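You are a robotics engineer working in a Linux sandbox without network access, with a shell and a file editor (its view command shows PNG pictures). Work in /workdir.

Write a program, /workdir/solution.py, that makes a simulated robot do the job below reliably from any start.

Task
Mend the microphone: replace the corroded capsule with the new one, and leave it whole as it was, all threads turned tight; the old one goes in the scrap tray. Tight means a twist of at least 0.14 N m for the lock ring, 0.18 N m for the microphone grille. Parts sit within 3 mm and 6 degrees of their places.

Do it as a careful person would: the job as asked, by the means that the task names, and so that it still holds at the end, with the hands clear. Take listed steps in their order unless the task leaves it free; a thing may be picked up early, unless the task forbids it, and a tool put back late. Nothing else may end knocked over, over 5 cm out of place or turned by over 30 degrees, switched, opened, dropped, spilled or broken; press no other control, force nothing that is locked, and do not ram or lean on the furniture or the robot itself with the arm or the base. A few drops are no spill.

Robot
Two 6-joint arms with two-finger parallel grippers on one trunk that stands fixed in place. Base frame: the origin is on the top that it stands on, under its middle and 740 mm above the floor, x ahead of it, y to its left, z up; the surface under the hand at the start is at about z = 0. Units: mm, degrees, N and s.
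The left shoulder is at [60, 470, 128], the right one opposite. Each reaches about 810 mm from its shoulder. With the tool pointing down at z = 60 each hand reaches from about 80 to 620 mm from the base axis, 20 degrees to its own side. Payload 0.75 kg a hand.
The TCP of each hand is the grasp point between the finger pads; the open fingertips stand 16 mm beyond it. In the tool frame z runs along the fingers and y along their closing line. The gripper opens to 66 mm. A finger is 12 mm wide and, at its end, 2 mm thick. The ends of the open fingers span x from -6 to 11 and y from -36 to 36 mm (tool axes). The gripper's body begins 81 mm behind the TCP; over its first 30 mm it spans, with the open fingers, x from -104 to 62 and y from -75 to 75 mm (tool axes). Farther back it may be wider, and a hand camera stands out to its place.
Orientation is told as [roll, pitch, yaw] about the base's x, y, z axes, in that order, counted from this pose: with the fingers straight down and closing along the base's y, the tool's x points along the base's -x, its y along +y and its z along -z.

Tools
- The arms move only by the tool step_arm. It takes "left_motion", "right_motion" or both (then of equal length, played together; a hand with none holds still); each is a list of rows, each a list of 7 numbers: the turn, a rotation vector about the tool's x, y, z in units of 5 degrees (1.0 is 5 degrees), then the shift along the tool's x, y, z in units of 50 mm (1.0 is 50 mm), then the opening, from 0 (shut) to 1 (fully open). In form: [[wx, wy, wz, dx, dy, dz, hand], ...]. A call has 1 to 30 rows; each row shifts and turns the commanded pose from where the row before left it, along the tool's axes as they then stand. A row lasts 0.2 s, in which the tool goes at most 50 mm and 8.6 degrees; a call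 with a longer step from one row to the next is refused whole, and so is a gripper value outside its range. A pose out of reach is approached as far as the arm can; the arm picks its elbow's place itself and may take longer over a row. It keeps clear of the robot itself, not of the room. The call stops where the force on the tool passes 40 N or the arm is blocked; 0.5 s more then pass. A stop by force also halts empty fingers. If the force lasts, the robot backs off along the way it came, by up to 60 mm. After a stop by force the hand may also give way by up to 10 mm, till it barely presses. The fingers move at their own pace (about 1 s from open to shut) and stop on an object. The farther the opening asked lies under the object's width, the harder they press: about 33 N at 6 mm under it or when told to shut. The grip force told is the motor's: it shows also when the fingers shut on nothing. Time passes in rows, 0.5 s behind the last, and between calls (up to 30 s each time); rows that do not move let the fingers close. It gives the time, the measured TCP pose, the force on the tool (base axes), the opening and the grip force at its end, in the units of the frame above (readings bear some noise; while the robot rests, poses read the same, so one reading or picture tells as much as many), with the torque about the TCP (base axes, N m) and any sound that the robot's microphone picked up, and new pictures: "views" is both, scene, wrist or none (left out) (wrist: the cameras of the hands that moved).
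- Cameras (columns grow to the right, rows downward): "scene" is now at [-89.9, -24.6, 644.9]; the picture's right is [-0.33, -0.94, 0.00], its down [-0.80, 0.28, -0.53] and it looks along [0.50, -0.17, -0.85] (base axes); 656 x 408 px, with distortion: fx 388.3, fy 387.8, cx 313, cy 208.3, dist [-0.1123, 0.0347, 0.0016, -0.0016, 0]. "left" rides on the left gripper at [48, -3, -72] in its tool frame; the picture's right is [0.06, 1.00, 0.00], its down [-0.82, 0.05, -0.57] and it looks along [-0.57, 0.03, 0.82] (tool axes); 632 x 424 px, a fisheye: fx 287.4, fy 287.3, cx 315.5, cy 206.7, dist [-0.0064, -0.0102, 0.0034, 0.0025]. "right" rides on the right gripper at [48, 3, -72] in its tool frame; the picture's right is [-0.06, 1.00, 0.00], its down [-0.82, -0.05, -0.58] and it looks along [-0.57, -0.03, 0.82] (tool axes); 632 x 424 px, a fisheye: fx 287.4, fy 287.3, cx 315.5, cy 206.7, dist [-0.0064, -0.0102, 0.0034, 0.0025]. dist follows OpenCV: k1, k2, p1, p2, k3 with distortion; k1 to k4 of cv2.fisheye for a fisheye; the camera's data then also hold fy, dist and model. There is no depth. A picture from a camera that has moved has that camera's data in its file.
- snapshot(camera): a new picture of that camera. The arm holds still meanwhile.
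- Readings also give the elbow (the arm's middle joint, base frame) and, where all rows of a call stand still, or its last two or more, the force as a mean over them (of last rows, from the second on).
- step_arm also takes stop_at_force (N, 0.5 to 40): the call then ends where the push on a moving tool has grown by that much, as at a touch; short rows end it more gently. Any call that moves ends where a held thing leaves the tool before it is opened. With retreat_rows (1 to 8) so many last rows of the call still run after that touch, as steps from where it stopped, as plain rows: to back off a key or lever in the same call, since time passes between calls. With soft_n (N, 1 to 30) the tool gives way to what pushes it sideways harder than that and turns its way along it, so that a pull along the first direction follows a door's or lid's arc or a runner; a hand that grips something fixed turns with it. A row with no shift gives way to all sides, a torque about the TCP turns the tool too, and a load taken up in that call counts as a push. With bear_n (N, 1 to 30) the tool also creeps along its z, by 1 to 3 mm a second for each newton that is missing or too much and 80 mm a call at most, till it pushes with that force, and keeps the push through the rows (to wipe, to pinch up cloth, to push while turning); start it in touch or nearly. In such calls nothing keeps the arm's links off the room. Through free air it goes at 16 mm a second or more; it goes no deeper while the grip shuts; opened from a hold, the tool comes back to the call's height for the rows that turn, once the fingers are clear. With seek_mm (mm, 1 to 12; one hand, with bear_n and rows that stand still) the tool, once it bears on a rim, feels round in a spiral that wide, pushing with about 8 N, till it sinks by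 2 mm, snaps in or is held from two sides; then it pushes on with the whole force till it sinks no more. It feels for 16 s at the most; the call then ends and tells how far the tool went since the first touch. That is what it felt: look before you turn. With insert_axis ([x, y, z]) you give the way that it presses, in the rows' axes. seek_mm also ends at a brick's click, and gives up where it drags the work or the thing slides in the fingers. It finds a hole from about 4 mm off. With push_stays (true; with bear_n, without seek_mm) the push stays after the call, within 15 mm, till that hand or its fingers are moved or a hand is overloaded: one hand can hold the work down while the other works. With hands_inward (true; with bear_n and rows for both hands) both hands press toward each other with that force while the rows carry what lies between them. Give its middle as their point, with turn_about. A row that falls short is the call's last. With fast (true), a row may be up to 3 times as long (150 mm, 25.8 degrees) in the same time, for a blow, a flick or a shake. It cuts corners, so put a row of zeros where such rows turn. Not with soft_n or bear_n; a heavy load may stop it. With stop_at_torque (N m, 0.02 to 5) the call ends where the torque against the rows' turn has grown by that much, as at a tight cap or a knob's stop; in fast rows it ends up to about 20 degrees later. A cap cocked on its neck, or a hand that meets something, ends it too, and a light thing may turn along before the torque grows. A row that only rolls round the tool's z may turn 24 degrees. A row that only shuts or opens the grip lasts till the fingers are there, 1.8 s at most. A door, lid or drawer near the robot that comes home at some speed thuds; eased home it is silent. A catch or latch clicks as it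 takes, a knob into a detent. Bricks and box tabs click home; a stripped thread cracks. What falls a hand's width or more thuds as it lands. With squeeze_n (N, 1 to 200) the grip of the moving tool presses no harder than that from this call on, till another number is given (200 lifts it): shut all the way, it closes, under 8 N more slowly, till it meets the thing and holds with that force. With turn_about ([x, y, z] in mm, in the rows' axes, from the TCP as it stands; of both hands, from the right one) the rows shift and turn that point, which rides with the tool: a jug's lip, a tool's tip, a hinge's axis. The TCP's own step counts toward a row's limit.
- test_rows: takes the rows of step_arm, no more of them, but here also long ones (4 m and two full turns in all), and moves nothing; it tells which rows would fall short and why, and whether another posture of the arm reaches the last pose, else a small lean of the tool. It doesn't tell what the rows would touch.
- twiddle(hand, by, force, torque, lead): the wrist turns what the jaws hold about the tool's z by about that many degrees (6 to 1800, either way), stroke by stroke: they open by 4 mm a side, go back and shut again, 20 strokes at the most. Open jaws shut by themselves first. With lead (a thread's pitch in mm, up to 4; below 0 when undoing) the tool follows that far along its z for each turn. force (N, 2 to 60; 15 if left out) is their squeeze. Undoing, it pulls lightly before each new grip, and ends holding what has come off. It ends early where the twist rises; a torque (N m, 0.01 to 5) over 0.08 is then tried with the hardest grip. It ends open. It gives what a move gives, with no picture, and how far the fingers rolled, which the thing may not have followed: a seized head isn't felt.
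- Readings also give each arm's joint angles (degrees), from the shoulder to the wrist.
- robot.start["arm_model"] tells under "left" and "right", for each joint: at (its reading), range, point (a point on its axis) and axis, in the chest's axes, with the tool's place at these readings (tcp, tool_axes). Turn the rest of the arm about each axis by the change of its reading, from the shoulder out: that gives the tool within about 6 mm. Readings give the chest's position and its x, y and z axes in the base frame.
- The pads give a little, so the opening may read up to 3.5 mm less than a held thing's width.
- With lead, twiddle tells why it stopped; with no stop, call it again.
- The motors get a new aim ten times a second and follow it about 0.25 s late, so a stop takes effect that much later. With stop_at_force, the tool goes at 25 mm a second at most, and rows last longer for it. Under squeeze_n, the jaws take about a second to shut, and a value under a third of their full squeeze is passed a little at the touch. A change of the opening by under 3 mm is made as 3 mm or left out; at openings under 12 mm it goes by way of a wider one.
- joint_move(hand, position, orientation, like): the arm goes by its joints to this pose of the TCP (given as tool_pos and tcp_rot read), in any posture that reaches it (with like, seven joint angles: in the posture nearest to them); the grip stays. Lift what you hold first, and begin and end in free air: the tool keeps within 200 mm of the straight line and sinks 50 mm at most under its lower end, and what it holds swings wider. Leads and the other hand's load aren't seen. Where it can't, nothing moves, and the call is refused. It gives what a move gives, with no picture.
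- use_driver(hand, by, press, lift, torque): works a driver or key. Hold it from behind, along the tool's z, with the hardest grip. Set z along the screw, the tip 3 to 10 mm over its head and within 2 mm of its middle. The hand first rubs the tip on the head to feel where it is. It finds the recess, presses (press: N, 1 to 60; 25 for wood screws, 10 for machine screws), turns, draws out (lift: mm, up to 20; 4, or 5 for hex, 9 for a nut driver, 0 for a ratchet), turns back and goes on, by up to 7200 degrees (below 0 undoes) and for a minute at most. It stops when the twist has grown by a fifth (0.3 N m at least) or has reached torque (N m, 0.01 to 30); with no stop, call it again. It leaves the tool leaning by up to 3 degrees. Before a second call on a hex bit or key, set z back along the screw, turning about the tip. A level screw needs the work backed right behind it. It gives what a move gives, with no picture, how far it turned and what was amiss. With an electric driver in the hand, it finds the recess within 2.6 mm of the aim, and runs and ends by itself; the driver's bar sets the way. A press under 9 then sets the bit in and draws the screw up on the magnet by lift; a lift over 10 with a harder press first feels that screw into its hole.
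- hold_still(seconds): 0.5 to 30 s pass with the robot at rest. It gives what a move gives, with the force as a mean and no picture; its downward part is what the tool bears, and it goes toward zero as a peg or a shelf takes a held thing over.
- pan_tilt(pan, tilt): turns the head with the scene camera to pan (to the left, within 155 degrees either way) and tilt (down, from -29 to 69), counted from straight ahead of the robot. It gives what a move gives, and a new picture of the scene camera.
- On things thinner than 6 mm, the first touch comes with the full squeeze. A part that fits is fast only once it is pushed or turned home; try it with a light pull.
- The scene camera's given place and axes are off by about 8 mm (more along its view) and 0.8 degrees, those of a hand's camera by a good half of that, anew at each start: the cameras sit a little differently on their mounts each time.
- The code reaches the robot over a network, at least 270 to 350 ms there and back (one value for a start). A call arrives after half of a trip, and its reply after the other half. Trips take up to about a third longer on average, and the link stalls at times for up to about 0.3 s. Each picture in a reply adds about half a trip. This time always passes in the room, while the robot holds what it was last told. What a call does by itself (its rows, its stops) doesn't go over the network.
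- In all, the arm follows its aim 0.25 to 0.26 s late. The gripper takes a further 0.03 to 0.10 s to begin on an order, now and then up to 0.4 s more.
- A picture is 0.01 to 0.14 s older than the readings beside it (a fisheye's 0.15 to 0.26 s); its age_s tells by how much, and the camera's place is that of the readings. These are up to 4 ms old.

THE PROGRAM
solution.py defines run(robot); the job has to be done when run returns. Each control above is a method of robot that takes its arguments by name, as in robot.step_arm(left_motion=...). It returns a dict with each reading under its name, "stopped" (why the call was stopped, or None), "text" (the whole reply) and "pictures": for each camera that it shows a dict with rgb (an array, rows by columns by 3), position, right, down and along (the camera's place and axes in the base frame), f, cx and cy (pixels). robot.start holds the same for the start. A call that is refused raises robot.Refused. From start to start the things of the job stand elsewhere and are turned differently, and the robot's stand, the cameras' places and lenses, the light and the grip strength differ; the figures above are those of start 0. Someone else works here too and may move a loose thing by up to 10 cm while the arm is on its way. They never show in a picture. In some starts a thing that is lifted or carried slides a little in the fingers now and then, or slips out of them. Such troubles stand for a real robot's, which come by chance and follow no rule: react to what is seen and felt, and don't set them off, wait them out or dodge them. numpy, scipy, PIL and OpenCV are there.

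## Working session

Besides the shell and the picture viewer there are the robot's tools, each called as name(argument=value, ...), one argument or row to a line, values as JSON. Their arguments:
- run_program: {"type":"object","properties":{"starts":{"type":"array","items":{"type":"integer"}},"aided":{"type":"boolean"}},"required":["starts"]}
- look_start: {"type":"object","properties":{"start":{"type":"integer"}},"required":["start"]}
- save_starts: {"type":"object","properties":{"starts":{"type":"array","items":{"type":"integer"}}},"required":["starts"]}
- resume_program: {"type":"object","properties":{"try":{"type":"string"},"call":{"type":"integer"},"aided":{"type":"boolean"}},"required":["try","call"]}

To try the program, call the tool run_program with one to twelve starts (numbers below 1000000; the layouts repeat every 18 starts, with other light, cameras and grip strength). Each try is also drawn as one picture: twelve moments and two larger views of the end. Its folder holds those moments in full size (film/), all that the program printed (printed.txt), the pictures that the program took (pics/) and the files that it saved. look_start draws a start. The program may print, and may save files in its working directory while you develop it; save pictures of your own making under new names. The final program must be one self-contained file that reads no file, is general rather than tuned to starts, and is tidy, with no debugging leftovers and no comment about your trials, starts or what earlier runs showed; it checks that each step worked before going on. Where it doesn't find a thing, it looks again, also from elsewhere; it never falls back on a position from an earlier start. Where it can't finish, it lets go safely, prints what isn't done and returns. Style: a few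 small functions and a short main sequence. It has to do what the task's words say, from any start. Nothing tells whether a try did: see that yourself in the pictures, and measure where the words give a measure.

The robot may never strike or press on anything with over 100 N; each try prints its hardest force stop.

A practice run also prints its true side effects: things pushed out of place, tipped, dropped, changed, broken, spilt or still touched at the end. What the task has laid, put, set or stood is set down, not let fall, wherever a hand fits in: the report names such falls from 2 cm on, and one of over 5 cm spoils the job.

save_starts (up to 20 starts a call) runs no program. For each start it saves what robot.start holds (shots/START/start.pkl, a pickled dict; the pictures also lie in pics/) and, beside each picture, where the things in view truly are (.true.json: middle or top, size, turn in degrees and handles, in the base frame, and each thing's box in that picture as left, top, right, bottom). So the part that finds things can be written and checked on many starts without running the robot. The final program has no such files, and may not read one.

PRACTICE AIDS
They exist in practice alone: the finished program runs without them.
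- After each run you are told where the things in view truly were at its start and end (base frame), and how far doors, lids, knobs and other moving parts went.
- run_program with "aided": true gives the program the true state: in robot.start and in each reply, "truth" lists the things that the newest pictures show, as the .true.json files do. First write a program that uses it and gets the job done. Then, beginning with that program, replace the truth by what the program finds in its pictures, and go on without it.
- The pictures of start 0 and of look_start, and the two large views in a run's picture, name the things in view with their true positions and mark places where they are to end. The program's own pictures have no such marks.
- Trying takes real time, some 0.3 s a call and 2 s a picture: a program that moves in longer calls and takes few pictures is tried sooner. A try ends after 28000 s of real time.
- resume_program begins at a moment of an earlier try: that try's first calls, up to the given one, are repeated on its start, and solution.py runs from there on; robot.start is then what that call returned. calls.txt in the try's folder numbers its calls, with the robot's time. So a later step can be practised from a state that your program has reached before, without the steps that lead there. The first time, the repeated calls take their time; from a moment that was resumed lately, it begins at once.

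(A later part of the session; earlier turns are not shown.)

```bash
cd /workdir; cat src/head.txt src/f_job.py
```

```text
"""Replace a microphone's corroded capsule.

The hand cameras are first calibrated on the bench's wood grain. Grille, foam sock and lock ring come off and are
parked, the old capsule goes to the scrap tray, and the new capsule and the parked parts go on in reverse order.
Each step is checked by sight or by feel; after a setback the part is looked for and the step is tried again.
"""
# ---------------------------------------------------------------- taking and putting

SLANTS = (0, -15, -30, -45)


def hand_points(opening):
    """Points on the outside of a hand, in its tool's axes."""
    fingers = [(x, side * (opening / 2 + 3 + 35 * t), 16 - 97 * t)
               for t in np.linspace(0, 1, 6) for x in (-6 - 10 * t, 11 + 10 * t) for side in (-1, 1)]
    body = [(x, y, z) for x in np.linspace(-104, 62, 8) for y in np.linspace(-75, 75, 7) for z in (-81, -120)
            if np.hypot(x, y) < 112]
    return np.vstack([fingers, body, [(70, 0, -65)], circle(45, -170, 8), circle(45, -220, 8)])


class Grasp(NamedTuple):
    """A held part's foot and axis in the tool's axes, and what the jaws read on it."""
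    foot: np.ndarray
    axis: np.ndarray
    width: float


def slanted(part, slant):
    """The grasp round a part's side in which its top leans toward the camera by an angle."""
    axis = np.array([np.sin(np.radians(slant)), 0, -np.cos(np.radians(slant))])
    return Grasp([0, 0, 9] - axis * (part.hold - 9), axis, part.width)


def grasps(part, before, after):
    """Grasps, best first, that serve to bring a part from one tilt to another."""
    for extra, sign in product((*SLANTS, 30, 45) if before == after else (0,), (1, -1) if before == 90 else (1,)):
        yield slanted(part, sign * ((before + after) / 2 + extra))
    if before == after == 90 and part.height < 50:
        yield from (Grasp(np.array([0, -sign * part.height / 2, 9]), np.array([0, sign, 0.0]), part.height - 2) for sign in (1, -1))


def hand_for(bench, arm, part, grasp, foot, axis, like=None):
    """The easiest hand pose that has a held part at a place."""
    middle, options = foot + axis * part.height / 2, []
    steep = 0.97 if part.pitch and apart(foot, bench.mic) < 20 else 0.55
    for spin in range(0, 360, 10):
        axes = frame_of(axis) @ turn(UP * spin) @ frame_of(grasp.axis).T
        if axes[2, 2] < -steep and abs(axes[2, 1]) < (part.radius - 8) / 35:
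            p = foot - axes @ grasp.foot
            gap = bench.clearance(part, middle, p + hand_points(grasp.width + 18) @ axes.T)
            away = np.linalg.norm(turn_of((arm.down(p, 0) if like is None else like).T @ axes))
            if gap > part.margin - (0 if like is None else 5):
                options.append((away + (10 * max(0, 20 - gap) + 100 * abs(axes[2, 1])) * (like is None), p, axes))
    for _, p, axes in sorted(options, key=lambda option: option[0]):
        if all(arm.solve(at, axes, 36 if like is None else 22) is not None for at in (p, level(p, max(SAFE, p[2] + HOVER)))):
            return p, axes
    raise Setback(f"no hand pose suits the {part.name}")


def suits(bench, arm, part, grasp, foot, axis):
    with suppress(Setback):
        return hand_for(bench, arm, part, grasp, foot, axis)


def rests(bench, arm, part, spots, tilt):
    """Ways to set a part down at some spots: upright, or else so that it can be righted from there."""
    for spot in spots:
        if tilt == 0:
            yield spot, UP
        elif tilt == 180 and suits(bench, arm, part, slanted(part, 135), spot + UP * part.height, -UP):
            yield spot + UP * part.height, -UP
        for heading in (0, 30, -30, 60, -60, 90, -90) * (tilt == 90):
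            axis = turn(UP * (arm.bearing(spot) + heading)) @ [-1.0, 0, 0]
            foot = spot + UP * part.radius - axis * part.height / 2
            if suits(bench, arm, part, slanted(part, 45), foot, axis):
                yield foot, axis


def carries(bench, part, goal):
    """Carries that bring a part toward standing at a goal, best first: arm, grasp and the places it may go to."""
    arms = [part.holder] if part.holder else bench.nearest_arms(part.foot)
    tilt, takers = 90 - 90 * round(part.axis[2]), []
    if not (tilt or part.holder or part.askew):
        yield from ((arm, slanted(part, slant), [(goal, UP)]) for slant in SLANTS for arm in arms)
        arms = bench.nearest_arms(goal)
        takers = arms[:1]
    walled_in = bool(tilt == 90 and bench.in_tray(part.middle()))
    for after, arm in product(sorted({max(tilt - 90, 0), tilt}, reverse=walled_in), arms):
        spots = [spot for spot in bench.free_spots({arm, *takers}, part, part.foot)
                 if all(any(suits(bench, taker, part, slanted(part, slant), spot, UP) for slant in SLANTS) for taker in takers)]
        for grasp in [part.grasp] if part.holder else grasps(part, tilt, after):
            yield arm, grasp, rests(bench, arm, part, spots, after)


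def plan_carry(bench, part, goal):
    """The best carry that a hand can do; each second pick that fails moves on to another arm or grasp."""
    plans, choice = {}, part.misses // 2
    for arm, grasp, places in carries(bench, part, goal):
        if (arm, *grasp.axis) not in plans and (part.holder or suits(bench, arm, part, grasp, part.foot, part.axis)):
            if place := next((place for place in places if suits(bench, arm, part, grasp, *place)), None):
                plans[arm, *grasp.axis] = arm, grasp, *place
            if len(plans) > choice:
                break
    if not plans:
        part.known, part.misses, part.margin = False, part.misses + 1, max(part.margin - 4, -6)
        raise Setback(f"no hand can get at the {part.name}")
    return list(plans.values())[choice % len(plans)]


def hover(p, axes, at_mic):
    """The place to look from before a hand goes down; a slanted one draws back to see the microphone's foot."""
    return p + UP * HOVER - level(axes[:, 2], 0) * (p[2] + HOVER) * at_mic


def close_on(arm, part, squeeze):
    """Shut the fingers on a part; gives how much wider than its grasp they stay."""
    excess = arm.grip(0, squeeze_n=squeeze) - part.grasp.width
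    show(arm, 'closed on ' + part.name)  # dbg
    if not -part.give() < excess < 5:
        raise Setback(f"the fingers missed the {part.name}")
    return excess


def grip_true(arm, part):
    """Grip a part across two of its flats and without squashing it, if a few tries allow."""
    flat = part.flat * (part.grasp.axis[2] < -0.99)
    for _ in range(3):
        if -3 < close_on(arm, part, part.squeeze) < (1 if flat else 5):
            return
        arm.grip(part.grasp.width + 12)
        arm.roll(-np.copysign(flat / 4, arm.twist()))
    close_on(arm, part, part.squeeze)


def pick(bench, arm, part, grasp):
    """Take a part from the bench or off the microphone."""
    p, axes = hand_for(bench, arm, part, grasp, part.foot, part.axis)
    arm.opening, part.grasp, part.known, part.misses = min(1.0, (grasp.width + 20) / 66), grasp, False, part.misses + 1
    arm.travel(hover(p, axes, part.mounted), axes)
    (bench.sight_mounted if part.mounted else bench.sight_part)(arm.look(), part)
    p, axes = hand_for(bench, arm, part, grasp, part.foot, part.axis, like=axes)
    half = part.height / 2 if part.axis[2] else part.radius
    p[2] += max(0, part.middle()[2] - half + 2.5 - (p + hand_points(grasp.width) @ axes.T)[:, 2].min())
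    arm.settle(level(p, part.middle()[2] + half + 22), axes, 2.0)
    if not arm.descend(p, axes, 16.0):
        raise Setback(f"the hand met something on its way to the {part.name}")
    if part.mounted and part.pitch:
        unscrew(bench, arm, part)
    else:
        arm.settle(p, axes, 0.8, 8)
        grip_true(arm, part)
        p, axes = arm.pose()
        foot = axes.T @ (part.foot - p)
        axis = axes.T @ part.axis
        foot[1], axis[1] = grasp.foot[1], grasp.axis[1]
        part.grasp = Grasp(foot, unit(axis), grasp.width)
    part.holder, part.misses, part.margin = arm, 0, MARGIN
    part.laid = part.inspected = False
    if part.mounted:
        part.mounted = False
        arm.rise(bench.mic_top() + 6 + part.hold, 14.0)


def sight_held(view, part):
    """Check that a part is still in the fingers; by the rims on its top, measure how it has slid or tipped in them."""
    (p, axes), grasp, marks = view.tool, part.grasp, part.edges.get(1, [])
    if part.holder.width() < grasp.width - part.give() - 1:
        part.foot, part.holder = level(p, 0), None
        raise Setback(f"the {part.name} slipped out")
    foot, axis = view.in_hand(grasp.foot), axes @ grasp.axis
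    ways = np.r_[np.c_[axes.T, np.zeros((3, 3))], [[0, 0, 0, *axes[:, 1]]]]
    if len(marks) > 1:
        quality, foot, axis = fit_round([view], marks, foot, axis, ways, (12, 6, 3, 2))
        if quality > 0.65:
            part.grasp = Grasp(axes.T @ (foot - p), axes.T @ axis, grasp.width)
    elif marks:
        quality, seen, _ = best(fit_round([view], marks, foot - axis * guess, axis, ways[:3], (8, 5, 3, 2)) for guess in (0, 7, 14))
        slide = (foot - seen) @ axis
        if quality > 0.75 and 4 < slide < 17 and np.linalg.norm(np.cross(foot - seen, axis)) < 3.5:
            part.grasp = grasp._replace(foot=grasp.foot - grasp.axis * slide)
    dbg('   in hand', part.name, round(quality, 2) if marks else 0.0, 'shift', part.grasp.foot - grasp.foot, 'pitch', np.degrees(np.arcsin(np.cross(grasp.axis, part.grasp.axis)[1])).round(1), truth_in_hand(view, part))  # dbg


def lower(arm, p, axes, rise, within):
    """Ease a held part down from a height, and anew a little aside while it catches; gives how far above its place it stays."""
    for aside in product((0, 2, -2), (0, 2, -2), (0,)):
        at = p + aside
        arm.settle(at + UP * rise, axes, within, 10)
        show(arm, 'entry')  # dbg
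        with suppress(Setback):
            if arm.descend(at + UP * 2, axes, 6.0):
                arm.move(at - UP / 2, axes, 4.0)
        show(arm, f'lowered {arm.pose()[0][2] - p[2]:.1f}')  # dbg
        if arm.pose()[0][2] < p[2] + 6 or arm.link.reading["stopped"]:
            break
    return arm.pose()[0][2] - p[2]


def hook_on(bench, arm, part, axes):
    """Hook a soft sock over the capsule's edge, swing it upright and let it slide down between the fingers."""
    for aside, above, lean in ((5, 9, 18), (5, -1, 18), (-2, -2.5, 10), (-1, -7, 0)):
        leant = turn(axes[:, 1] * -lean) @ axes
        p = level(bench.mic, bench.mic_top() + above) + np.cross(UP, axes[:, 1]) * aside - leant @ part.grasp.foot
        if above > 0:
            arm.settle(p, leant, 0.6, 10)
        else:
            with suppress(Setback):
                arm.settle(p, leant, 0.8, 4, pace=3.0)
    show(arm, 'hooked')  # dbg
    arm.grip(part.width + 6)


def smooth_down(bench, arm, part):
    """Pinch a soft part that hangs on the microphone and stroke it down, from another side each time, till it is seen to sit."""
    p = level(bench.mic, part.seat + part.hold)
    for twist in (90, 0, 45, -45):
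        axes, arm.opening = arm.down(p, twist), 1.0
        arm.travel(p + UP * HOVER, axes)
        arm.settle(p + UP * 38, axes, 2.0)
        with suppress(Setback):
            if arm.descend(p + UP * 10, axes, 15.0):
                arm.settle(p + UP * 10, axes, 1.0)
                arm.grip(0, squeeze_n=1)
                arm.move(p, axes, 3.0)
                show(arm, 'stroked')  # dbg
                arm.grip(part.width + 6)
        arm.grip(66)
        arm.rise(p[2] + HOVER)
        if bench.sight_mounted(arm.look(), part):
            return True
    return False


def feel_for(bench, part):
    """Shut the fingers round the microphone's top, where a part may have caught askew, and keep it if it is there."""
    arm, p = bench.nearest_arms(bench.mic)[0], level(bench.mic, part.seat + part.hold + 10)
    axes, arm.opening, part.grasp = arm.down(p, 0), 1.0, slanted(part, 0)
    bench.use(arm)
    arm.travel(p + UP * HOVER, axes)
    arm.settle(p + UP * 38, axes, 2.0)
    with suppress(Setback):
        if arm.descend(p, axes):
            arm.settle(p, axes, 1.0)
            close_on(arm, part, part.squeeze)
            part.holder, part.axis = arm, UP
    if not part.holder:
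        arm.grip(66)
    arm.rise(p[2] + HOVER, 14.0)


def put(bench, part, foot, axis):
    """Set a held part down, on the microphone or elsewhere, and see that it is there."""
    arm, on_mic, righted = part.holder, apart(foot, bench.mic) < 20, part.axis[2] < 0.9 < axis[2]
    p, axes = hand_for(bench, arm, part, part.grasp, foot, axis)
    arm.travel(hover(p, axes, on_mic), axes)
    view = arm.look()
    sight_held(view, part)
    if on_mic and part.pitch and part.grasp.foot[2] > part.height + 8.5:
        raise Setback(f"the {part.name} has slid to the fingertips")
    if on_mic:
        bench.sight_mic(view, (12, 6, 3, 2))
        foot = level(bench.mic, foot[2])
    elif bench.in_tray(foot):
        bench.sight_tray(view)
    p, axes = hand_for(bench, arm, part, part.grasp, foot, axis, like=axes)
    if on_mic and part.soft:
        hook_on(bench, arm, part, axes)
    elif on_mic and lower(arm, p, axes, bench.mic_top() + 7 - foot[2], 0.6) > part.leeway:
        raise Setback(f"the {part.name} doesn't go onto the microphone")
    elif not on_mic and lower(arm, p, axes, 12, 3.0) > 15:
        bench.room[apart(BENCH, foot) < 30], bench.in_doubt = 0, True
        raise Setback(f"something lies under the {part.name}")
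    arm.grip(part.grasp.width + 20)
    part.foot, part.axis, part.mounted, part.holder, part.askew, part.laid = foot, axis, on_mic, None, False, True
    if on_mic and part.pitch:
        screw(bench, arm, part)
    arm.rise(p[2] + HOVER)
    if on_mic and axes[2, 2] > -0.97:
        arm.move(hover(p, axes, on_mic), axes, 25.0)
    if not on_mic:
        bench.sight_part(arm.look(), part)
    elif not (smooth_down(bench, arm, part) if part.soft else bench.sight_mounted(arm.look(), part)):
        raise Setback(f"the {part.name} isn't seated")
    part.known = not righted


# ---------------------------------------------------------------- threads

def regrip(bench, arm, part, back, squeeze):
    """Let go, roll back by as many whole flats as an angle holds, and take the part again at its very middle.

    The hand then bears down a little, so that the microphone keeps its footing.
    """
    rise = np.clip(THREAD - part.wound, 0, THREAD) / 360 * part.pitch
    arm.grip(part.width + 17)
    arm.roll(int(back / part.flat) * part.flat)
    bench.sight_mic(arm.look())
    arm.settle(level(bench.mic, part.seat + rise + part.hold), arm.down(bench.mic), 0.6, 12)
    close_on(arm, part, squeeze)
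    p, axes = arm.pose()
    arm.move(p - UP * 1.5, axes)


def wind(arm, part, angle, **options):
    """Turn a held part clockwise, keeping count of how far down its thread it is; True if the twist stopped it."""
    before = arm.twist()
    stopped = arm.roll(-angle, **options)["stopped"]
    part.wound = max(part.wound + before - arm.twist(), 0)
    show(arm, f'wound {part.wound:.0f}')  # dbg
    return bool(stopped)


def comes_off(bench, arm, part):
    """Lift a part a little; if the microphone rises with it, set that down again."""
    close_on(arm, part, part.squeeze)
    p, axes = level(bench.mic, arm.pose()[0][2]), arm.down(bench.mic)
    arm.move(p + UP * 14, axes, 4.0)
    raised = fit_round([arm.look()], FOOT, bench.mic, ways=np.eye(6)[:3])[1][2]
    show(arm, f'pulled, foot at {raised:.1f}')  # dbg
    if raised < 2.5:
        arm.learn_sag()
        return True
    arm.move(p, axes, 4.0)
    part.wound = 180
    return False


def unscrew(bench, arm, part):
    """Undo a part stroke by stroke till it lifts off and the microphone stays standing."""
    for stroke in range(8):
        regrip(bench, arm, part, -168 - arm.twist(), LIGHT if stroke else part.squeeze)
        if part.wound:
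            if stroke == 0:
                wind(arm, part, -50, step=10)
            wind(arm, part, arm.twist() - 166, step=16, squeeze_n=LIGHT)
        if not part.wound and comes_off(bench, arm, part):
            return
    raise Unfinished(f"the {part.name} doesn't come off")


def tighten(bench, arm, part, idle):
    """Turn on in small steps with a firm grip; True if the twist shows the thread to be tight."""
    regrip(bench, arm, part, 90 * (arm.twist() < -135), part.squeeze)
    for _ in range(9):
        arm.roll(-3)
        twist = arm.read("ft_torque")[2] - idle
        show(arm, f'tighten {twist:.2f}')  # dbg
        if twist > part.twist + 0.18:
            break
    print(f"The {part.name} takes a twist of {twist:.2f} N m.")
    return twist > part.twist + 0.1


def screw(bench, arm, part):
    """Run a part down its thread with a light grip, then make it tight; one that binds early is not forced."""
    idle = []
    arm.settle(level(part.foot, part.foot[2] + part.hold), arm.down(bench.mic), 2.5)
    for _ in range(9):
        squeeze, step, limit = (MEDIUM, 8, 0.12) if part.wound > THREAD - 380 else (LIGHT, 12, 0.2)
        regrip(bench, arm, part, 168 - arm.twist(), squeeze)
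        if not wind(arm, part, arm.twist() + 162, rise=-part.pitch - 1.5, step=step, stop_at_torque=limit):
            idle.append(arm.read("ft_torque")[2])
        elif part.wound > THREAD - 280 and tighten(bench, arm, part, np.median(idle or [0.1])):
            arm.grip(part.width + 17)
            return
    raise Setback(f"the {part.name} doesn't run down its thread")


# ---------------------------------------------------------------- the job

def locate(bench, part):
    """Make sure of where a part is, with empty hands open; what isn't known is looked for."""
    if part.holder:
        with suppress(Setback):
            sight_held(part.holder.look(), part)
    for arm in bench.arms:
        if arm is not part.holder and arm.opening * 66 < part.width:
            arm.grip(part.width + 20)
        if apart(arm.pose()[0], bench.mic) < 30:
            arm.rise(SAFE, 14.0)
    if bench.in_doubt:
        bench.look_again(SURVEY[:3])
    if part.lost() and apart(part.foot, bench.mic) > 40:
        bench.inspect(part, part.foot)
    if part.lost():
        bench.search(part)
    if part.lost():
        feel_for(bench, part)
    if part.lost():
        bench.search(part, leaning=True)
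    if part.lost():
        raise Unfinished(f"the {part.name} can't be found")
    if part.mounted:
        part.foot = level(bench.mic, part.seat)


def bring(bench, part, goal, there):
    """Carry a part toward the place that goal() gives till it is seen to be there(), looking anew after each setback."""
    for tries_left in range(20, -1, -1):
        try:
            locate(bench, part)
            if part.known and there():
                return
            if not tries_left:
                break
            arm, grasp, foot, axis = plan_carry(bench, part, goal())
            dbg('CARRY', part.name, arm.side, 'end' if abs(grasp.axis[1]) > 0.5 else round(np.degrees(np.arctan2(grasp.axis[0], -grasp.axis[2]))), part.foot, part.axis, '->', foot, axis)  # dbg
            if not part.holder:
                bench.use(arm)
                pick(bench, arm, part, grasp)
            put(bench, part, foot, axis)
        except Setback as setback:
            print("Setback:", setback)
            dbg('SETBACK', setback)  # dbg
            for arm in bench.arms: show(arm, 'setback')  # dbg
    raise Unfinished(f"the {part.name} can't be brought to its place")


def park(bench, part):
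    bring(bench, part, lambda: next(bench.free_spots(bench.nearest_arms(bench.mic)[:1], part, bench.mic)),
          lambda: not (part.mounted or part.askew or bench.in_tray(part.middle())))


def scrap(bench, part):
    """One that has fallen into the tray is taken up again and set down, if a hand can get at it."""
    bring(bench, part, lambda: level(bench.tray, TRAY_FLOOR), lambda: bench.in_tray(part.middle()) and (part.laid or part.misses > 1))


def mount(bench, part):
    bring(bench, part, lambda: level(bench.mic, part.seat + 3.2 * part.pitch), lambda: part.mounted)


def withdraw(bench):
    """Set down what is still held, and take the hands away."""
    for part in bench.parts:
        if part.holder:
            with suppress(Unfinished):
                park(bench, part)
    for arm in bench.arms:
        with suppress(Setback):
            arm.grip(66)
            arm.rise(SAFE)
    with suppress(Setback):
        bench.use(None)


def run(robot):
    bench = Bench(robot)
    grille, foam, ring, old, new = bench.parts
    try:
        bench.start()
        for part in (grille, foam, ring):
            park(bench, part)
        scrap(bench, old)
        for part in (new, ring, foam, grille):
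            mount(bench, part)
        bench.in_doubt, old.known = True, False
        scrap(bench, old)
        print("Done: the new capsule is in, both threads are tight and the old capsule is in the scrap tray.")
    except (Unfinished, Setback, robot.Refused) as reason:
        print("Not done:", reason)
    withdraw(bench)
```

```bash
cd /workdir; cat src/d_vision.py src/e_bench.py
```

```text
# ---------------------------------------------------------------- finding things

WOOD, MAT, GREY, BRASS, ORANGE, RED, DARK, UNSEEN = range(8)
TINTS = np.array([(0, 0), (-0.41, -0.17), (-0.19, -0.33), (0.02, 0.7), (0.37, 0.26), (0.62, -0.27)], np.float32)
BENCH = level_grid(-80, 460, -460, 460, 0, 4.0)
BODY = [(np.array([x, y * side, 0.0]), radius, top) for side in (-1, 1) for x, y, radius, top in
        ((0, 0, 46, 110), (0, 0, 28, 900), (60, 470, 107, 18), (60, 470, 66, 230), (-80, 470, 70, 80))]
MAST = [(48, 0), (48, 40)]
FOOT = [([(62, 2), (62, 10)], GREY)]
THREAD = 1080


def colours(view):
    """Each pixel's colour class, judged against the bench's wood."""
    if not hasattr(view, "classes"):
        gaps = tint_gaps(view, TINTS)
        view.classes, light = (gaps[..., 0] ** 2 + gaps[..., 1] ** 2).argmin(0).astype(np.uint8), gaps[0, ..., 2]
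        view.classes[(view.classes == GREY) & (light < -0.9) | (view.classes < GREY) & (light < -1.45)] = DARK
    return view.classes


def colours_at(view, points):
    uv = view.pixels(points).astype(np.float32)
    return cv2.remap(colours(view), uv[..., 0], uv[..., 1], cv2.INTER_NEAREST, borderValue=UNSEEN)


def share(views, colour, z):
    """For each cell of the bench at a height, the share of the views that show a colour there."""
    seen = np.array([colours_at(view, BENCH + UP * z) for view in views])
    return ((seen == colour).sum(0) / ((seen < DARK).sum(0) + 0.1 * len(views))).astype(np.float32)


def disc_mean(image, radius):
    size = 2 * round(radius / 4) + 1
    disc = cv2.getStructuringElement(cv2.MORPH_ELLIPSE, (size, size)).astype(np.float32)
    return cv2.filter2D(image, -1, disc / disc.sum())


def blobs(views, colour, radius, z, count=1, earlier=None):
    """The places where a patch of a colour and size stands out most, and didn't in earlier views, with how well it does."""
    image = share(views, colour, z)
    if earlier:
        image = np.maximum(image - 0.8 * share(earlier, colour, z), 0)
    score = 2 * disc_mean(image, radius) - disc_mean(image, 1.4 * radius + 4) - disc_mean(image, 2 * radius + 4)
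    score[np.min([apart(BENCH, at) - size for at, size, _ in BODY], axis=0) < 0] = -9
    score[BENCH[..., 0] > BENCH[-1, 0, 0] - radius] = -9
    found = []
    for _ in range(count):
        cell = np.unravel_index(score.argmax(), score.shape)
        found.append((BENCH[cell].copy(), score[cell]))
        score[apart(BENCH, BENCH[cell]) < 2 * radius] = -9
    return found


def frame_of(axis):
    side = unit(np.cross(axis, UP if abs(axis[2]) < 0.7 else [1.0, 0, 0]))
    return np.c_[side, np.cross(axis, side), axis]


def circle(radius, z, count):
    angles = np.linspace(0, 2 * np.pi, count, endpoint=False)
    return np.c_[radius * np.cos(angles), radius * np.sin(angles), np.full(count, z)]


def skin_of(profile):
    """Patches of a round thing's surface: their places, normals as long as their areas, and colours."""
    places, normals, paints = [], [], []
    for (r0, z0, _), (r1, z1, colour) in zip([(0, 0, None)] + profile, profile):
        count = int(np.hypot(r1 - r0, z1 - z0) / 4) + 1 if colour is not None else 0
        for t in (np.arange(count) + 0.5) / count:
            radius = r0 + t * (r1 - r0)
            places.append(circle(radius, z0 + t * (z1 - z0), 20))
            normals.append(circle(z1 - z0, r0 - r1, 20) * radius / count)
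            paints += [colour] * 20
    return np.vstack(places), np.vstack(normals), np.array(paints)


def likeness(views, skin, feet, axis):
    """How well the colours in the views agree with a thing at each of some places, 1 at best."""
    places, normals, paints = skin
    axes, total, area = frame_of(axis), 0.0, 0.0
    for view in views:
        weight = normals @ axes.T @ unit(view.place - feet[0])
        front = weight > 0
        seen = colours_at(view, feet[:, None] + places[front] @ axes.T)
        agree = np.where(seen == paints[front], 1.0, np.where(seen < DARK, -0.3, 0.0))
        total, area = total + agree @ weight[front], area + np.linalg.norm(normals, axis=1).sum() / 4
    return total / area


def best(entries):
    return max(entries, key=lambda entry: entry[0])


def best_pose(views, part, poses, reach, step):
    """Of some (middle, axis) poses, each shifted about on a grid, the one where a part stands out most."""
    shifts, tried = level_grid(-reach, reach + 0.1, -reach, reach + 0.1, 0, step).reshape(-1, 3), []
    aura = [(r + 3, z + 3 * np.sign(z - part.height / 2)) for r, z, _ in part.profile]
    for middle, axis in poses:
        foot, axes = middle - axis * part.height / 2, frame_of(axis)
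        feet = foot + shifts
        around = [colours_at(view, feet[:, None] + outline(view, aura, foot, axes)[0][::3] @ axes.T) for view in views]
        score = likeness(views, part.skin, feet, axis) - (np.hstack(around) == part.colour).mean(1)
        tried.append((score.max(), middle + shifts[score.argmax()], axis))
    return best(tried)


def measure(views, part, middle, axis, reach):
    """Place a part in a known attitude by its colours, then by its edges: how well both agree, foot and axis."""
    headings = (0,) if round(axis[2]) else (0, -10, 10)
    score, middle, axis = best_pose(views, part, [(middle, turn(UP * angle) @ axis) for angle in headings], reach, reach / 9)
    ways = np.eye(6)[[0, 1] + [2] * (len(views) > 1) + [5] * (len(headings) > 1)]
    rough = middle - axis * part.height / 2
    quality, foot, fine = fit_round(views, part.marks(axis), rough, axis, ways, (6, 5, 3, 2))
    return (score + quality, foot, fine) if np.linalg.norm(foot - rough) < 15 else (score, rough, axis)


def mistaken(views, part, foot, axis):
    """Whether a standing capsule is the other one: the new one's top is bright, the old one's dull."""
    face = (foot + circle(7.5, part.height, 20))[None]
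    light = np.median([view.sample(tints(view)[..., 2], face) - view.arm.wood[2] for view in views])
    return axis[2] > 0.9 and part.sheen * (light + 0.22) < 0


def rest_pose(views, part, near, floors):
    """How a part rests near a place, on one of some floors: standing, on its head, or lying either way round."""
    found = []
    for axes, rise in (([UP], part.height / 2), ([-UP], part.height / 2), (circle(1, 0, 12), part.radius - 1)):
        _, middle, axis = best_pose(views, part, [(level(near, floor + rise), axis) for axis in axes for floor in floors], 24, 3)
        found += [measure(views, part, middle, turn(UP * angle) @ axis, 6) for angle in ((0,) if axis[2] else (0, 90, 180, 270))]
    dbg('   rest', part.name, ' '.join(f'{s:.2f}' for s, *_ in found))  # dbg
    score, foot, axis = best(found)
    return 0 if mistaken(views, part, foot, axis) else score, foot, axis


def outline(view, shape, foot, axes):
    """A round thing's outline: points in the thing's own axes, their pixels and outward normals."""
    skin = np.vstack([circle(r, z, 90) for r, z, *_ in shape])
    pixels = view.pixels(foot + skin @ axes.T)
    ring = cv2.convexHull(pixels.astype(np.float32), returnPoints=False).ravel()
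    ring = np.r_[ring, ring[0]]
    way = np.r_[0, np.cumsum(np.linalg.norm(np.diff(pixels[ring], axis=0), axis=1))]
    stations = np.linspace(0, way[-1], 120, endpoint=False)
    points = np.array([np.interp(stations, way, skin[ring, k]) for k in range(3)]).T
    pixels = view.pixels(foot + points @ axes.T)
    ahead = np.roll(pixels, -1, 0) - np.roll(pixels, 1, 0) + 1e-9
    return points, pixels, unit(ahead[:, ::-1] * [1, -1])


def hide(view, colour, shape, foot, axis=UP):
    """Rule out a colour where it belongs to a known thing."""
    pixels = view.pixels(foot + np.vstack([circle(r + 3, z, 40) for r, z, *_ in shape]) @ frame_of(axis).T)
    pixels, mask = pixels[pixels[:, 0] > -999].astype(np.int32), np.zeros_like(colours(view))
    if len(pixels):
        view.classes[(cv2.fillConvexPoly(mask, cv2.convexHull(pixels), 1) > 0) & (view.classes == colour)] = UNSEEN


def edge_offsets(view, colour, pixels, normals, reach):
    """How far along each normal the edge of a colour (or any edge) lies, and whether one shows there."""
    steps = np.arange(-reach - 3, reach + 3.1, 0.5)
    uv = (pixels[:, None] + steps[:, None] * normals[:, None]).astype(np.float32)
    rgb, inside = (cv2.remap(x.astype(np.float32), uv[..., 0], uv[..., 1], cv2.INTER_LINEAR)
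                   for x in (view.rgb, np.isin(colours(view), [GREY, DARK] if colour == GREY else colour)))
    slope = np.linalg.norm(rgb[:, 8:-4] - rgb[:, 4:-8], axis=2)
    change = 1 if colour is None else np.clip(inside[:, :-12] - inside[:, 12:], 0, 1)
    score = slope * change * ((uv > 0) & (uv < view.rgb.shape[1::-1])).all((1, 2))[:, None]
    best = score.argmax(1)
    weight = np.clip(slope - 0.6 * slope[np.arange(len(best)), best][:, None], 0, None)
    weight = weight * (abs(np.arange(slope.shape[1]) - best[:, None]) <= 3)
    return weight @ steps[6:-6] / (weight.sum(1) + 1e-9), score.max(1) > 12


def fit_round(views, marks, foot, axis=UP, ways=np.eye(6)[:2], reaches=(10, 5, 3, 2)):
    """Shift and tip a round thing in some ways till its marks, each a shape and a colour, meet the edges seen."""
    axes = frame_of(axis)

    def moved(x):
        step = x @ ways
        return foot + step[:3], turn(step[3:]) @ axes

    for reach in reaches:
        edges = []
        for view, (shape, colour) in product(views, marks):
            points, pixels, normals = outline(view, shape, foot, axes)
            offsets, found = edge_offsets(view, colour, pixels, normals, reach)
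            edges.append((view, points[found], (pixels + normals * offsets[:, None])[found], normals[found]))

        def misses(x):
            at, facing = moved(x)
            gaps = [((view.pixels(at + points @ facing.T) - seen) * normals).sum(1) for view, points, seen, normals in edges]
            return np.concatenate(gaps + [0.05 * x])

        fit = least_squares(misses, np.zeros(len(ways)), loss="cauchy", f_scale=reach / 4)
        foot, axes = moved(fit.x)
    return (abs(fit.fun[:-len(ways)]) < 1).sum() / (120 * len(edges)), foot, axes[:, 2]


@dataclass(eq=False)
class Part:
    """A round part: how it looks, how it is held, where it belongs and where it is."""
    name: str
    colour: int
    profile: list           # radius, height and colour, from its foot to its top
    edges: dict             # shapes and colours to measure it by: standing (1), lying (0), on its head (-1); else its outline
    alike: float            # least likeness and least share of edges at which it counts as seen on the microphone
    crisp: float
    plain: float            # least sum of the two at which it counts as seen elsewhere
    hold: float             # height of the TCP over its foot
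    width: float            # what the jaws read on it
    squeeze: float
    seat: float             # height of its foot in the microphone
    leeway: float           # from this far above its seat it slides home by itself
    soft: bool = False
    pitch: float = 0.0
    twist: float = 0.0
    flat: int = 0           # angle between the flats round its side
    sheen: int = 0          # 1 for a bright top, -1 for a dull one

    def __post_init__(self):
        self.skin = skin_of(self.profile)
        self.radius, self.height = max(r for r, *_ in self.profile), self.profile[-1][1]
        self.foot, self.axis, self.mounted, self.known = None, UP, True, False
        self.holder, self.grasp, self.misses, self.margin, self.wound = None, None, 0, MARGIN, THREAD
        self.askew = self.laid = self.inspected = False

    def rests(self, foot, axis, askew=False):
        self.foot, self.axis, self.askew, self.mounted = foot, axis, askew, False
        self.known = self.inspected = True

    def lost(self):
        return not (self.mounted or self.known or self.holder)

    def marks(self, axis=UP):
        return self.edges.get(round(axis[2]), [(self.profile, self.colour)])

    def give(self):
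        """How much less than its width the jaws may read on it."""
        return 9 if self.soft else 4.5

    def middle(self):
        return self.foot + self.axis * self.height / 2


def rims(*circles):
    return [([rim], None) for rim in circles]


def capsule(name, colour, standing, crisp, sheen):
    profile = [(7, 0, DARK), (7, 11, DARK), (13, 11, colour), (13, 14, colour), (11, 36, colour), (9, 36.5, colour), (0, 36.5, GREY)]
    edges = {1: [standing], 0: [([(11, 11), (11, 36)], colour)], -1: rims((7, 0), (13, 11))}
    return Part(name, colour, profile, edges, alike=0.03, crisp=crisp, plain=0.54,
                hold=37, width=20.8, squeeze=20, seat=109, leeway=6, sheen=sheen)


def make_parts():
    dome = [(22, 0, DARK)] + [(r, z, GREY) for r, z in [(25.5, 0), (26.3, 12), (26.3, 45), (24.4, 58), (20, 64), (9, 67), (0, 68)]]
    sock = [(r, z, ORANGE) for r, z in [(18.1, 0), (18.1, 21.5), (14.1, 29.5), (0, 29.5)]]
    band = [(14, 0, None), (19, 0, GREY), (19, 15, GREY), (11.8, 15, GREY)]
    band_edges = {1: rims((18.7, 15), (11.8, 15)), -1: rims((18.7, 0), (13.8, 0))}
    return (Part("grille", GREY, dome, {-1: rims((25.5, 0), (22, 0))}, alike=0.35, crisp=0.2, plain=0.75,
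                 hold=34, width=49.7, squeeze=20, seat=100, leeway=15, pitch=1.5, twist=0.18, flat=30),
            Part("foam sock", ORANGE, sock, {-1: rims((11.5, 0))}, alike=0.5, crisp=0.4, plain=0.9,
                 hold=25, width=33, squeeze=1, seat=126, leeway=10, soft=True),
            Part("lock ring", GREY, band, band_edges, alike=0.75, crisp=0.48, plain=0.88,
                 hold=19, width=35.2, squeeze=25, seat=111.5, leeway=19, pitch=1.0, twist=0.14, flat=45),
            capsule("old capsule", ORANGE, ([(13, 11), (13, 14), (11, 36)], None), crisp=0.45, sheen=-1),
            capsule("new capsule", BRASS, ([(9, 36.5)], GREY), crisp=0.38, sheen=1))


# ---------------------------------------------------------------- what is where

SURVEY = [(200, 220, 280, -90, 0, 0), (250, 170, 230, -20, -15, 0), (280, 170, 240, -165, -10, 0),
          (300, 290, 140, -130, 0, 0), (130, 290, 130, -70, -10, 0), (170, 200, 250, -90, -35, 0),
          (200, 190, 230, -90, 0, 25), (220, 250, 220, -90, 20, -25), (220, 230, 260, -120, -15, -20)]
SECOND_SURVEY = [(x + 50, y, z + 20, *angles) for x, y, z, *angles in SURVEY]
REST = (230, 330, 260, -70, 0, 0)
MAT_TOP, HOLDER_FLOOR, TRAY_FLOOR, SOCKET_TOP = 8.5, 11.0, 4.0, 120.0


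class Unfinished(Exception):
    """The job can't be brought to its end."""


class Bench:
    """The arms, and what they have seen of the things on the bench."""

    def __init__(self, robot):
        self.link = Link(robot)
        self.arms = [Arm(self.link, side) for side in ("left", "right")]
        self.parts = make_parts()
        self.mic = self.tray = None
        self.in_doubt = True

    def play_both(self, rows, **options):
        count = max(1, *map(len, rows))
        rows = [own + [[0.0] * 6 + [arm.opening]] * (count - len(own)) for arm, own in zip(self.arms, rows)]
        for first in range(0, count, 30):
            reply = self.link.step(left_motion=rows[0][first:first + 30], right_motion=rows[1][first:first + 30], **options)
            if reply["stopped"]:
                for arm in self.arms:
                    arm.aim = arm.read_pose()
                break
        return reply

    def pose_both(self, x, y, z, yaw, lean, sway):
        goals = [arm.solve(np.array([x, y * arm.sign, z], float), pointing(yaw * arm.sign, lean, sway * arm.sign)) for arm in self.arms]
        self.play_both([[] if goal is None else arm.rows_to(goal) for arm, goal in zip(self.arms, goals)])

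    def survey(self, poses):
        """Pictures from both hands at some mirrored poses."""
        views = []
        for pose in poses:
            self.pose_both(*pose)
            reply = self.play_both([[], []], views="wrist")
            views += [arm.view(reply) for arm in self.arms]
        self.pose_both(*REST)
        return views

    def start(self):
        views = self.survey(SURVEY)
        if not calibrate(self.arms, views):
            views += self.survey(SECOND_SURVEY)
            if not calibrate(self.arms, views):
                raise Unfinished("the hand cameras can't be calibrated")
        wood, mat = (4 * cv2.distanceTransform((share(views, colour, z) > 0.5).astype(np.uint8), cv2.DIST_L2, 5)
                     for colour, z in ((WOOD, 0), (MAT, MAT_TOP)))
        self.room, self.floor = np.maximum(wood, mat), np.where(mat > wood, MAT_TOP, 0.0)
        self.parts[-1].foot, self.parts[-1].mounted = blobs(views, BRASS, 12, 22)[0][0], False
        self.place_fixtures(views)
        if self.in_doubt:
            self.look_again(SECOND_SURVEY[:3])
        if self.mic is None or self.tray is None:
            raise Unfinished("the microphone or the scrap tray can't be found")
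        self.hide_others(views, None)
        self.first_views = views

    def place_fixtures(self, views):
        (mic, mic_score), (tray, tray_score) = blobs(views, GREY, 62, 8)[0], blobs(views, RED, 58, 12)[0]
        dbg('fixtures', mic, mic_score, tray, tray_score)  # dbg
        self.mic = mic if mic_score > 0.5 else self.mic
        self.tray = tray if tray_score > 0.35 else self.tray
        self.in_doubt = mic_score <= 0.5 or tray_score <= 0.35

    def use(self, arm):
        """Send the other arm out of the way."""
        for other in self.arms:
            p = np.array([REST[0], REST[1] * other.sign, REST[2]], float)
            if other is not arm and np.linalg.norm(other.pose()[0] - p) > 30:
                other.travel(p, pointing(REST[3] * other.sign))

    def nearest_arms(self, p):
        return sorted(self.arms, key=lambda arm: apart(arm.points[0], p))

    def in_tray(self, p):
        return apart(p, self.tray) < 48

    def floors(self, p):
        """The heights that a thing near a place may rest on."""
        mat = float((self.floor[apart(BENCH, p) < 45] > 0).mean())
        return [TRAY_FLOOR] if self.in_tray(p) else [0] * (mat < 0.6) + [MAT_TOP, HOLDER_FLOOR] * (mat > 0.05)

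    def mic_top(self):
        return max([SOCKET_TOP] + [part.seat + part.height + 4 * part.pitch for part in self.parts if part.mounted])

    def obstacles(self, but):
        """Upright cylinders that a hand has to keep clear of: place, radius and top."""
        loose = [(part.middle(), max(part.radius, part.height / 2), part.middle()[2] + part.height / 2 + 5)
                 for part in self.parts if part is not but and not part.mounted]
        return loose + BODY + [(self.mic, 27, self.mic_top()), (self.mic, 55, 14), (self.tray, 65, 30)]

    def clearance(self, part, place, points):
        """The gap between the points of a hand that works on a part at some place and everything else."""
        return min(np.maximum(apart(points, at) - radius, points[:, 2] - top).min()
                   for at, radius, top in self.obstacles(part) if apart(at, place) > max(15, radius - 17))

    def free_spots(self, arms, part, near):
        """Bare, roomy places within the easy reach of some arms, those near to a point first."""
        cost = apart(BENCH, near) + 20 * np.clip(44 - self.room, 0, None) + np.clip(60 - self.room, 0, None)
        cost += 20 * np.clip(abs(BENCH[..., 0] - 195) - 105, 0, None)
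        for arm in arms:
            reach = apart(BENCH, arm.points[0])
            cost += 20 * abs(reach - np.clip(reach, 250, 490 if len(arms) == 1 else 570))
        for at, radius, top in self.obstacles(part):
            cost += 10 * np.clip(radius + (120 if top > 100 else 65) - apart(BENCH, at), 0, None)
        worst = cost.min() + 400
        while cost.min() < worst:
            cell = np.unravel_index(cost.argmin(), cost.shape)
            cost[apart(BENCH, BENCH[cell]) < 45] = np.inf
            yield level(BENCH[cell], self.floor[cell])

    def sight_mic(self, view, reaches=(6, 3, 2)):
        quality, foot, _ = fit_round([view], FOOT, self.mic, reaches=reaches)
        dbg('   mic', foot[:2], 'moved', (foot - self.mic)[:2], round(quality, 2))  # dbg
        if quality < 0.3:
            self.in_doubt = True
            raise Setback("the microphone isn't where it was")
        self.mic = foot

    def sight_mounted(self, view, part):
        """Check that a part is on the microphone; True if it is down on its seat."""
        self.sight_mic(view, (12, 6, 3, 2))
        part.foot, part.axis, part.mounted = level(self.mic, part.seat), UP, True
        ways, slack = np.c_[[unit(np.cross(UP, part.foot - view.place)), UP], np.zeros((2, 3))], 4.2 if part.soft else 5.5
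        for rise in (0, 8, 16):
            quality, foot, _ = fit_round([view], part.marks(), part.foot + UP * rise, ways=ways, reaches=(6, 3, 2))
            score = likeness([view], part.skin, foot[None], UP)[0]
            dbg('   mounted', part.name, rise, 'likeness', round(score, 2), 'edges', round(quality, 2), foot - part.foot)  # dbg
            true = quality > part.crisp and apart(foot, self.mic) < 3 and foot[2] > part.seat - slack
            if score > part.alike and (true or part.soft):
                return true and foot[2] < part.seat + slack
        part.mounted = part.known = False
        raise Setback(f"the {part.name} isn't on the microphone")

    def sight_tray(self, view):
        floor = colours_at(view, np.array([self.tray + circle(radius, TRAY_FLOOR, 30) for radius in (20, 30)]))
        dbg('   tray', (floor == RED).mean(), (floor < ORANGE).mean())  # dbg
        if (floor < ORANGE).mean() > 0.15:
            self.in_doubt = True
            raise Setback("the scrap tray isn't where it was")

    def sight_part(self, view, part):
        """Measure a loose part before or after a hand is on it, and check which way up it is."""
        self.hide_others([view], part)
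        score, foot, axis = measure([view], part, part.middle(), part.axis, 14)
        flipped = measure([view], part, part.middle(), -part.axis, 14)[0] if round(part.axis[2]) else 0
        dbg('   part', part.name, 'score', round(score, 2), 'flipped', round(flipped, 2), foot, axis, 'moved', (foot - part.foot)[:2])  # dbg
        if score > max(part.plain, flipped - 0.2):
            part.foot, part.axis = foot, axis
        elif score < 0.4 * part.plain or part.axis[2] > 0.9 and not part.inspected:
            part.known = False
            raise Setback(f"the {part.name} isn't where it was")

    def hide_others(self, views, part):
        stem = [(22, 0), (22, SOCKET_TOP)]
        for view in views:
            hide(view, GREY, MAST, np.zeros(3))
            for colour, shape in ((GREY, FOOT[0][0]), (GREY, stem), (BRASS, stem)):
                hide(view, colour, shape, self.mic)
            for other in self.parts:
                if other is not part:
                    hide(view, other.colour, other.profile, level(self.mic, other.seat) if other.mounted else other.foot, other.axis)

    def viewpoints(self, arm, part, near):
        """Three hand poses that show a place from different sides, as close to it as there is room."""
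        poses = []
        for z, back in ((125, 0), (125, 70), (SAFE, 0), (SAFE, 110)):
            for axes in (arm.down(near, twist) for twist in range(-120, 121, 20)):
                p = level(near, z) + axes[:, 0] * back
                if self.clearance(part, near, p + hand_points(66) @ axes.T) > 15 and arm.solve(level(p, SAFE), axes, 36) is not None:
                    poses.append((p, axes))
            if len(poses) > 4:
                break
        return poses[::max((len(poses) - 1) // 2, 1)][:3]

    def inspect(self, part, near):
        """Look closely for a part at a place; gives the best guess at how it rests, and notes one that is sure."""
        arm, views = self.nearest_arms(near)[0], []
        self.use(arm)
        for p, axes in self.viewpoints(arm, part, near):
            with suppress(Setback):
                arm.travel(p, axes)
                views.append(arm.look())
        self.hide_others(views, part)
        score, foot, axis = rest_pose(views, part, near, self.floors(near)) if views else (0, near, UP)
        dbg('   inspect', part.name, near, '->', round(score, 2), foot, axis)  # dbg
        if score > part.plain:
            part.rests(foot, axis)
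        return score, foot, axis

    def look_again(self, poses):
        """Lift the hands and survey the bench, where things may have been moved."""
        for arm in self.arms:
            arm.rise(SAFE)
        self.use(None)
        views = self.survey(poses)
        self.place_fixtures(views)
        return views

    def search(self, part, leaning=False):
        """Look for a part anew, on the bench and on the microphone; one that may be leaning on something is taken on less evidence."""
        guesses = [(0, None, None)]
        for poses, count in ((SURVEY[:3], 1), (SURVEY, 4)):
            views = self.look_again(poses)
            self.hide_others(views, part)
            for near, strength in blobs(views, part.colour, part.radius, part.height / 2, count, self.first_views[:len(views)]):
                dbg('   blob', near, strength)  # dbg
                guess = strength > 0.1 and self.inspect(part, near)
                if part.known:
                    return
                guesses += [guess] if strength > 0.25 else []
            arm = self.nearest_arms(self.mic)[0]
            self.use(arm)
            arm.travel(level(self.mic, part.seat + part.hold + HOVER), arm.down(self.mic, 0))
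            with suppress(Setback):
                return self.sight_mounted(arm.look(), part)
        score, foot, axis = best(guesses)
        if leaning and score > part.plain / 2:
            part.rests(foot, axis, askew=True)
```

```bash
cd /workdir; grep -n -i "mounted lock\|SETBACK\|mounted.*ring" runs/063_start4001/dbg.txt | cut -c1-220 | head -20; echo; grep -n -i "SETBACK\|lowered\|in hand\|CARRY" runs/063_start4017/dbg.txt | cut -c1-220 | head -50
```

```text
47:   mounted lock ring 0 likeness 0.73 edges 0.72 [ 0.45 -0.1   0.96]
48:   mounted lock ring 8 likeness 0.73 edges 0.74 [ 0.45 -0.1   0.97]
49:   mounted lock ring 16 likeness 0.56 edges 0.35 [ 0.16 -0.04 14.75]
50:SETBACK the lock ring isn't on the microphone
51:[104] setback t=198 l p=[228.2 333.9 259.2] tw=-31 F=[-0.4 -0.5 -0.9] Tz=0.0 w=66.0 g=0.1  
52:[104] setback t=198 r p=[166.9  -4.5 197.3] tw=1 F=[-0.6  0.2  3.3] Tz=-0.01 w=55.8 g=0.0  
62:   mounted lock ring 0 likeness 0.75 edges 0.7 [ 0.26 -0.07  1.18]
66:   mounted lock ring 0 likeness 0.76 edges 0.69 [ 0.23 -0.06  1.08]
157:   mounted lock ring 0 likeness 0.92 edges 0.73 [ 0.05 -0.24  1.69]

3:CARRY grille left 0 [152.  40. 100.] [0. 0. 1.] -> [288.  96.   0.] [0. 0. 1.]
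28:   in hand grille 0.0 shift [0. 0. 0.] pitch 0.0 ('true-tcp', array([-0.38,  0.61, -1.08]), 0)
30:[80] lowered 0.5 t=162 l p=[287.8  95.8  34.5] tw=-1 F=[ 1.8 -1.9 11.5] Tz=0.08 w=49.7 g=18.8  
33:CARRY foam sock left 0 [150.7   36.84 126.  ] [0. 0. 1.] -> [232.  208.    8.5] [0. 0. 1.]
39:   in hand foam sock 0.0 shift [0. 0. 0.] pitch 0.0 ('true-tcp', array([ 1.1 ,  0.56, -9.79]), 1)
41:[100] lowered 0.2 t=190 l p=[232.  208.3  33.2] tw=-4 F=[-0.5  0.3  3.6] Tz=-0.02 w=34.6 g=1.8  
44:CARRY lock ring left 0 [151.37  36.53 111.5 ] [0. 0. 1.] -> [236.  292.    8.5] [0. 0. 1.]
69:   in hand lock ring 0.79 shift [-0.86  0.98 -0.07] pitch -1.0 ('true-tcp', array([  1.95,   0.61, -10.36]), 1)
71:[158] lowered 0.3 t=291 l p=[235.4 291.2  27.8] tw=-5 F=[ 1.4 -0.8  1.9] Tz=0.04 w=34.6 g=24.0  
74:CARRY old capsule right 0 [150.48  36.72 109.  ] [0. 0. 1.] -> [ 184. -136.    4.] [0. 0. 1.]
80:   in hand old capsule 0.67 shift [0. 0. 0.] pitch 0.0 ('true-tcp', array([ -2.97,   0.82, -19.27]), 0)
83:[180] lowered -1.0 t=323 r p=[ 183.9 -137.7   41.6] tw=1 F=[ 0.5 -1.4  2.5] Tz=-0.01 w=20.6 g=18.1  
91:CARRY new capsule left 45 [ 74.38 278.76  11.78] [ 0.8 -0.6  0. ] -> [ 88. 188.   0.] [0. 0. 1.]
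96:   in hand new capsule 0.84 shift [0. 0. 0.] pitch 0.0 ('true-tcp', array([  8.37,   4.44, -12.19]), 5)
98:[216] lowered -1.3 t=392 l p=[ 81.1 185.3  32.7] tw=-33 F=[ 0.2 -1.4  2.7] Tz=0.12 w=20.6 g=18.5  
106:CARRY new capsule left 0 [ 87.57 187.38  -0.33] [0. 0. 1.] -> [151.23  37.94 109.  ] [0. 0. 1.]
111:   in hand new capsule 0.93 shift [0. 0. 0.] pitch 0.0 ('true-tcp', array([ -0.09,   2.15, -19.68]), 0)
114:[252] lowered 0.7 t=452 l p=[151.2  35.6 147.6] tw=-2 F=[-0.4  0.   1.8] Tz=0.05 w=20.6 g=18.7  
118:CARRY lock ring left 0 [236.03 291.35   8.5 ] [0. 0. 1.] -> [151.49  36.63 114.7 ] [0. 0. 1.]
123:   in hand lock ring 0.37 shift [0. 0. 0.] pitch 0.0 ('true-tcp', array([  0.6 ,   1.95, -19.46]), 3)
126:[281] lowered 8.0 t=490 l p=[151.   36.7 140.4] tw=-2 F=[-1.7  3.  15.5] Tz=0.02 w=35.0 g=25.1  
128:[287] lowered 31.7 t=496 l p=[150.7  37.8 164.1] tw=-2 F=[-0.2 -6.7  9.4] Tz=0.04 w=35.3 g=24.5  
130:[295] lowered 27.2 t=505 l p=[151.1  33.8 159.6] tw=-2 F=[-0.1 -1.3 18.5] Tz=0.01 w=35.0 g=25.5  
132:[301] lowered 27.6 t=512 l p=[151.6  35.3 160. ] tw=-3 F=[-1.3 -1.7 17.9] Tz=0.0 w=34.8 g=24.8  
134:[309] lowered 27.0 t=521 l p=[150.7  36.7 159.4] tw=-3 F=[-1.5 -3.3 15.7] Tz=0.07 w=34.8 g=24.7  
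136:[314] lowered 27.0 t=526 l p=[152.   35.  159.4] tw=-2 F=[-1.8  0.9 15.6] Tz=0.01 w=34.8 g=25.3  
138:[321] lowered 27.2 t=534 l p=[150.7  36.4 159.6] tw=-2 F=[ 1.2 -4.  16.8] Tz=-0.02 w=34.8 g=25.0  
140:[326] lowered 26.6 t=540 l p=[150.3  37.9 159. ] tw=-2 F=[ 1.9 -5.1 13.4] Tz=-0.02 w=34.8 g=25.2  
142:[333] lowered 26.8 t=548 l p=[151.   34.5 159.2] tw=-2 F=[ 0.4 -2.4 16.1] Tz=-0.01 w=34.8 g=25.1  
143:SETBACK the lock ring doesn't go onto the microphone
144:[333] setback t=548 l p=[151.   34.5 159.2] tw=-2 F=[ 0.4 -2.4 16.1] Tz=-0.01 w=34.8 g=25.1  
145:[333] setback t=548 r p=[ 224.6 -333.2  259.2] tw=32 F=[ 0.5  0.  -0.3] Tz=0.0 w=40.8 g=0.1  
147:   in hand lock ring 0.32 shift [0. 0. 0.] pitch 0.0 ('true-tcp', array([ -1.05,   7.78, -19.12]), 52)
148:CARRY lock ring left 0 [235.89 291.48   8.5 ] [0. 0. 1.] -> [236.  292.    8.5] [0. 0. 1.]
150:   in hand lock ring 0.18 shift [0. 0. 0.] pitch 0.0 ('true-tcp', array([ -2.79,   4.72, -19.2 ]), 53)
152:[349] lowered -1.1 t=568 l p=[232.5 297.7  25.1] tw=-5 F=[-5.1  6.3 20. ] Tz=0.04 w=34.6 g=25.2  
155:CARRY lock ring left 0 [227.59 310.53   8.5 ] [0. 0. 1.] -> [151.62  36.43 114.7 ] [0. 0. 1.]
160:   in hand lock ring 0.86 shift [-1.54  0.69 -0.28] pitch -0.8 ('true-tcp', array([ -0.6 ,   0.35, -10.4 ]), 1)
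163:[370] lowered -0.6 t=597 l p=[148.4  49.7 132.3] tw=-2 F=[-0.8  0.3  4.3] Tz=0.01 w=34.8 g=24.5  
191:CARRY foam sock left 0 [232.66 208.45   8.5 ] [0. 0. 1.] -> [149.32  47.48 126.  ] [0. 0. 1.]
197:   in hand foam sock 0.0 shift [0. 0. 0.] pitch 0.0 ('true-tcp', array([  0.17,   0.62, -10.54]), 1)
203:CARRY grille left 0 [288.31  96.41   0.  ] [0. 0. 1.] -> [149.36  48.19 104.8 ] [0. 0. 1.]
208:   in hand grille 0.0 shift [0. 0. 0.] pitch 0.0 ('true-tcp', array([-0.27,  1.42,  2.39]), 1)
211:[483] lowered 0.4 t=777 l p=[149.4  47.8 137.2] tw=-2 F=[0.  0.3 2.5] Tz=-0.03 w=49.7 g=19.0  
```

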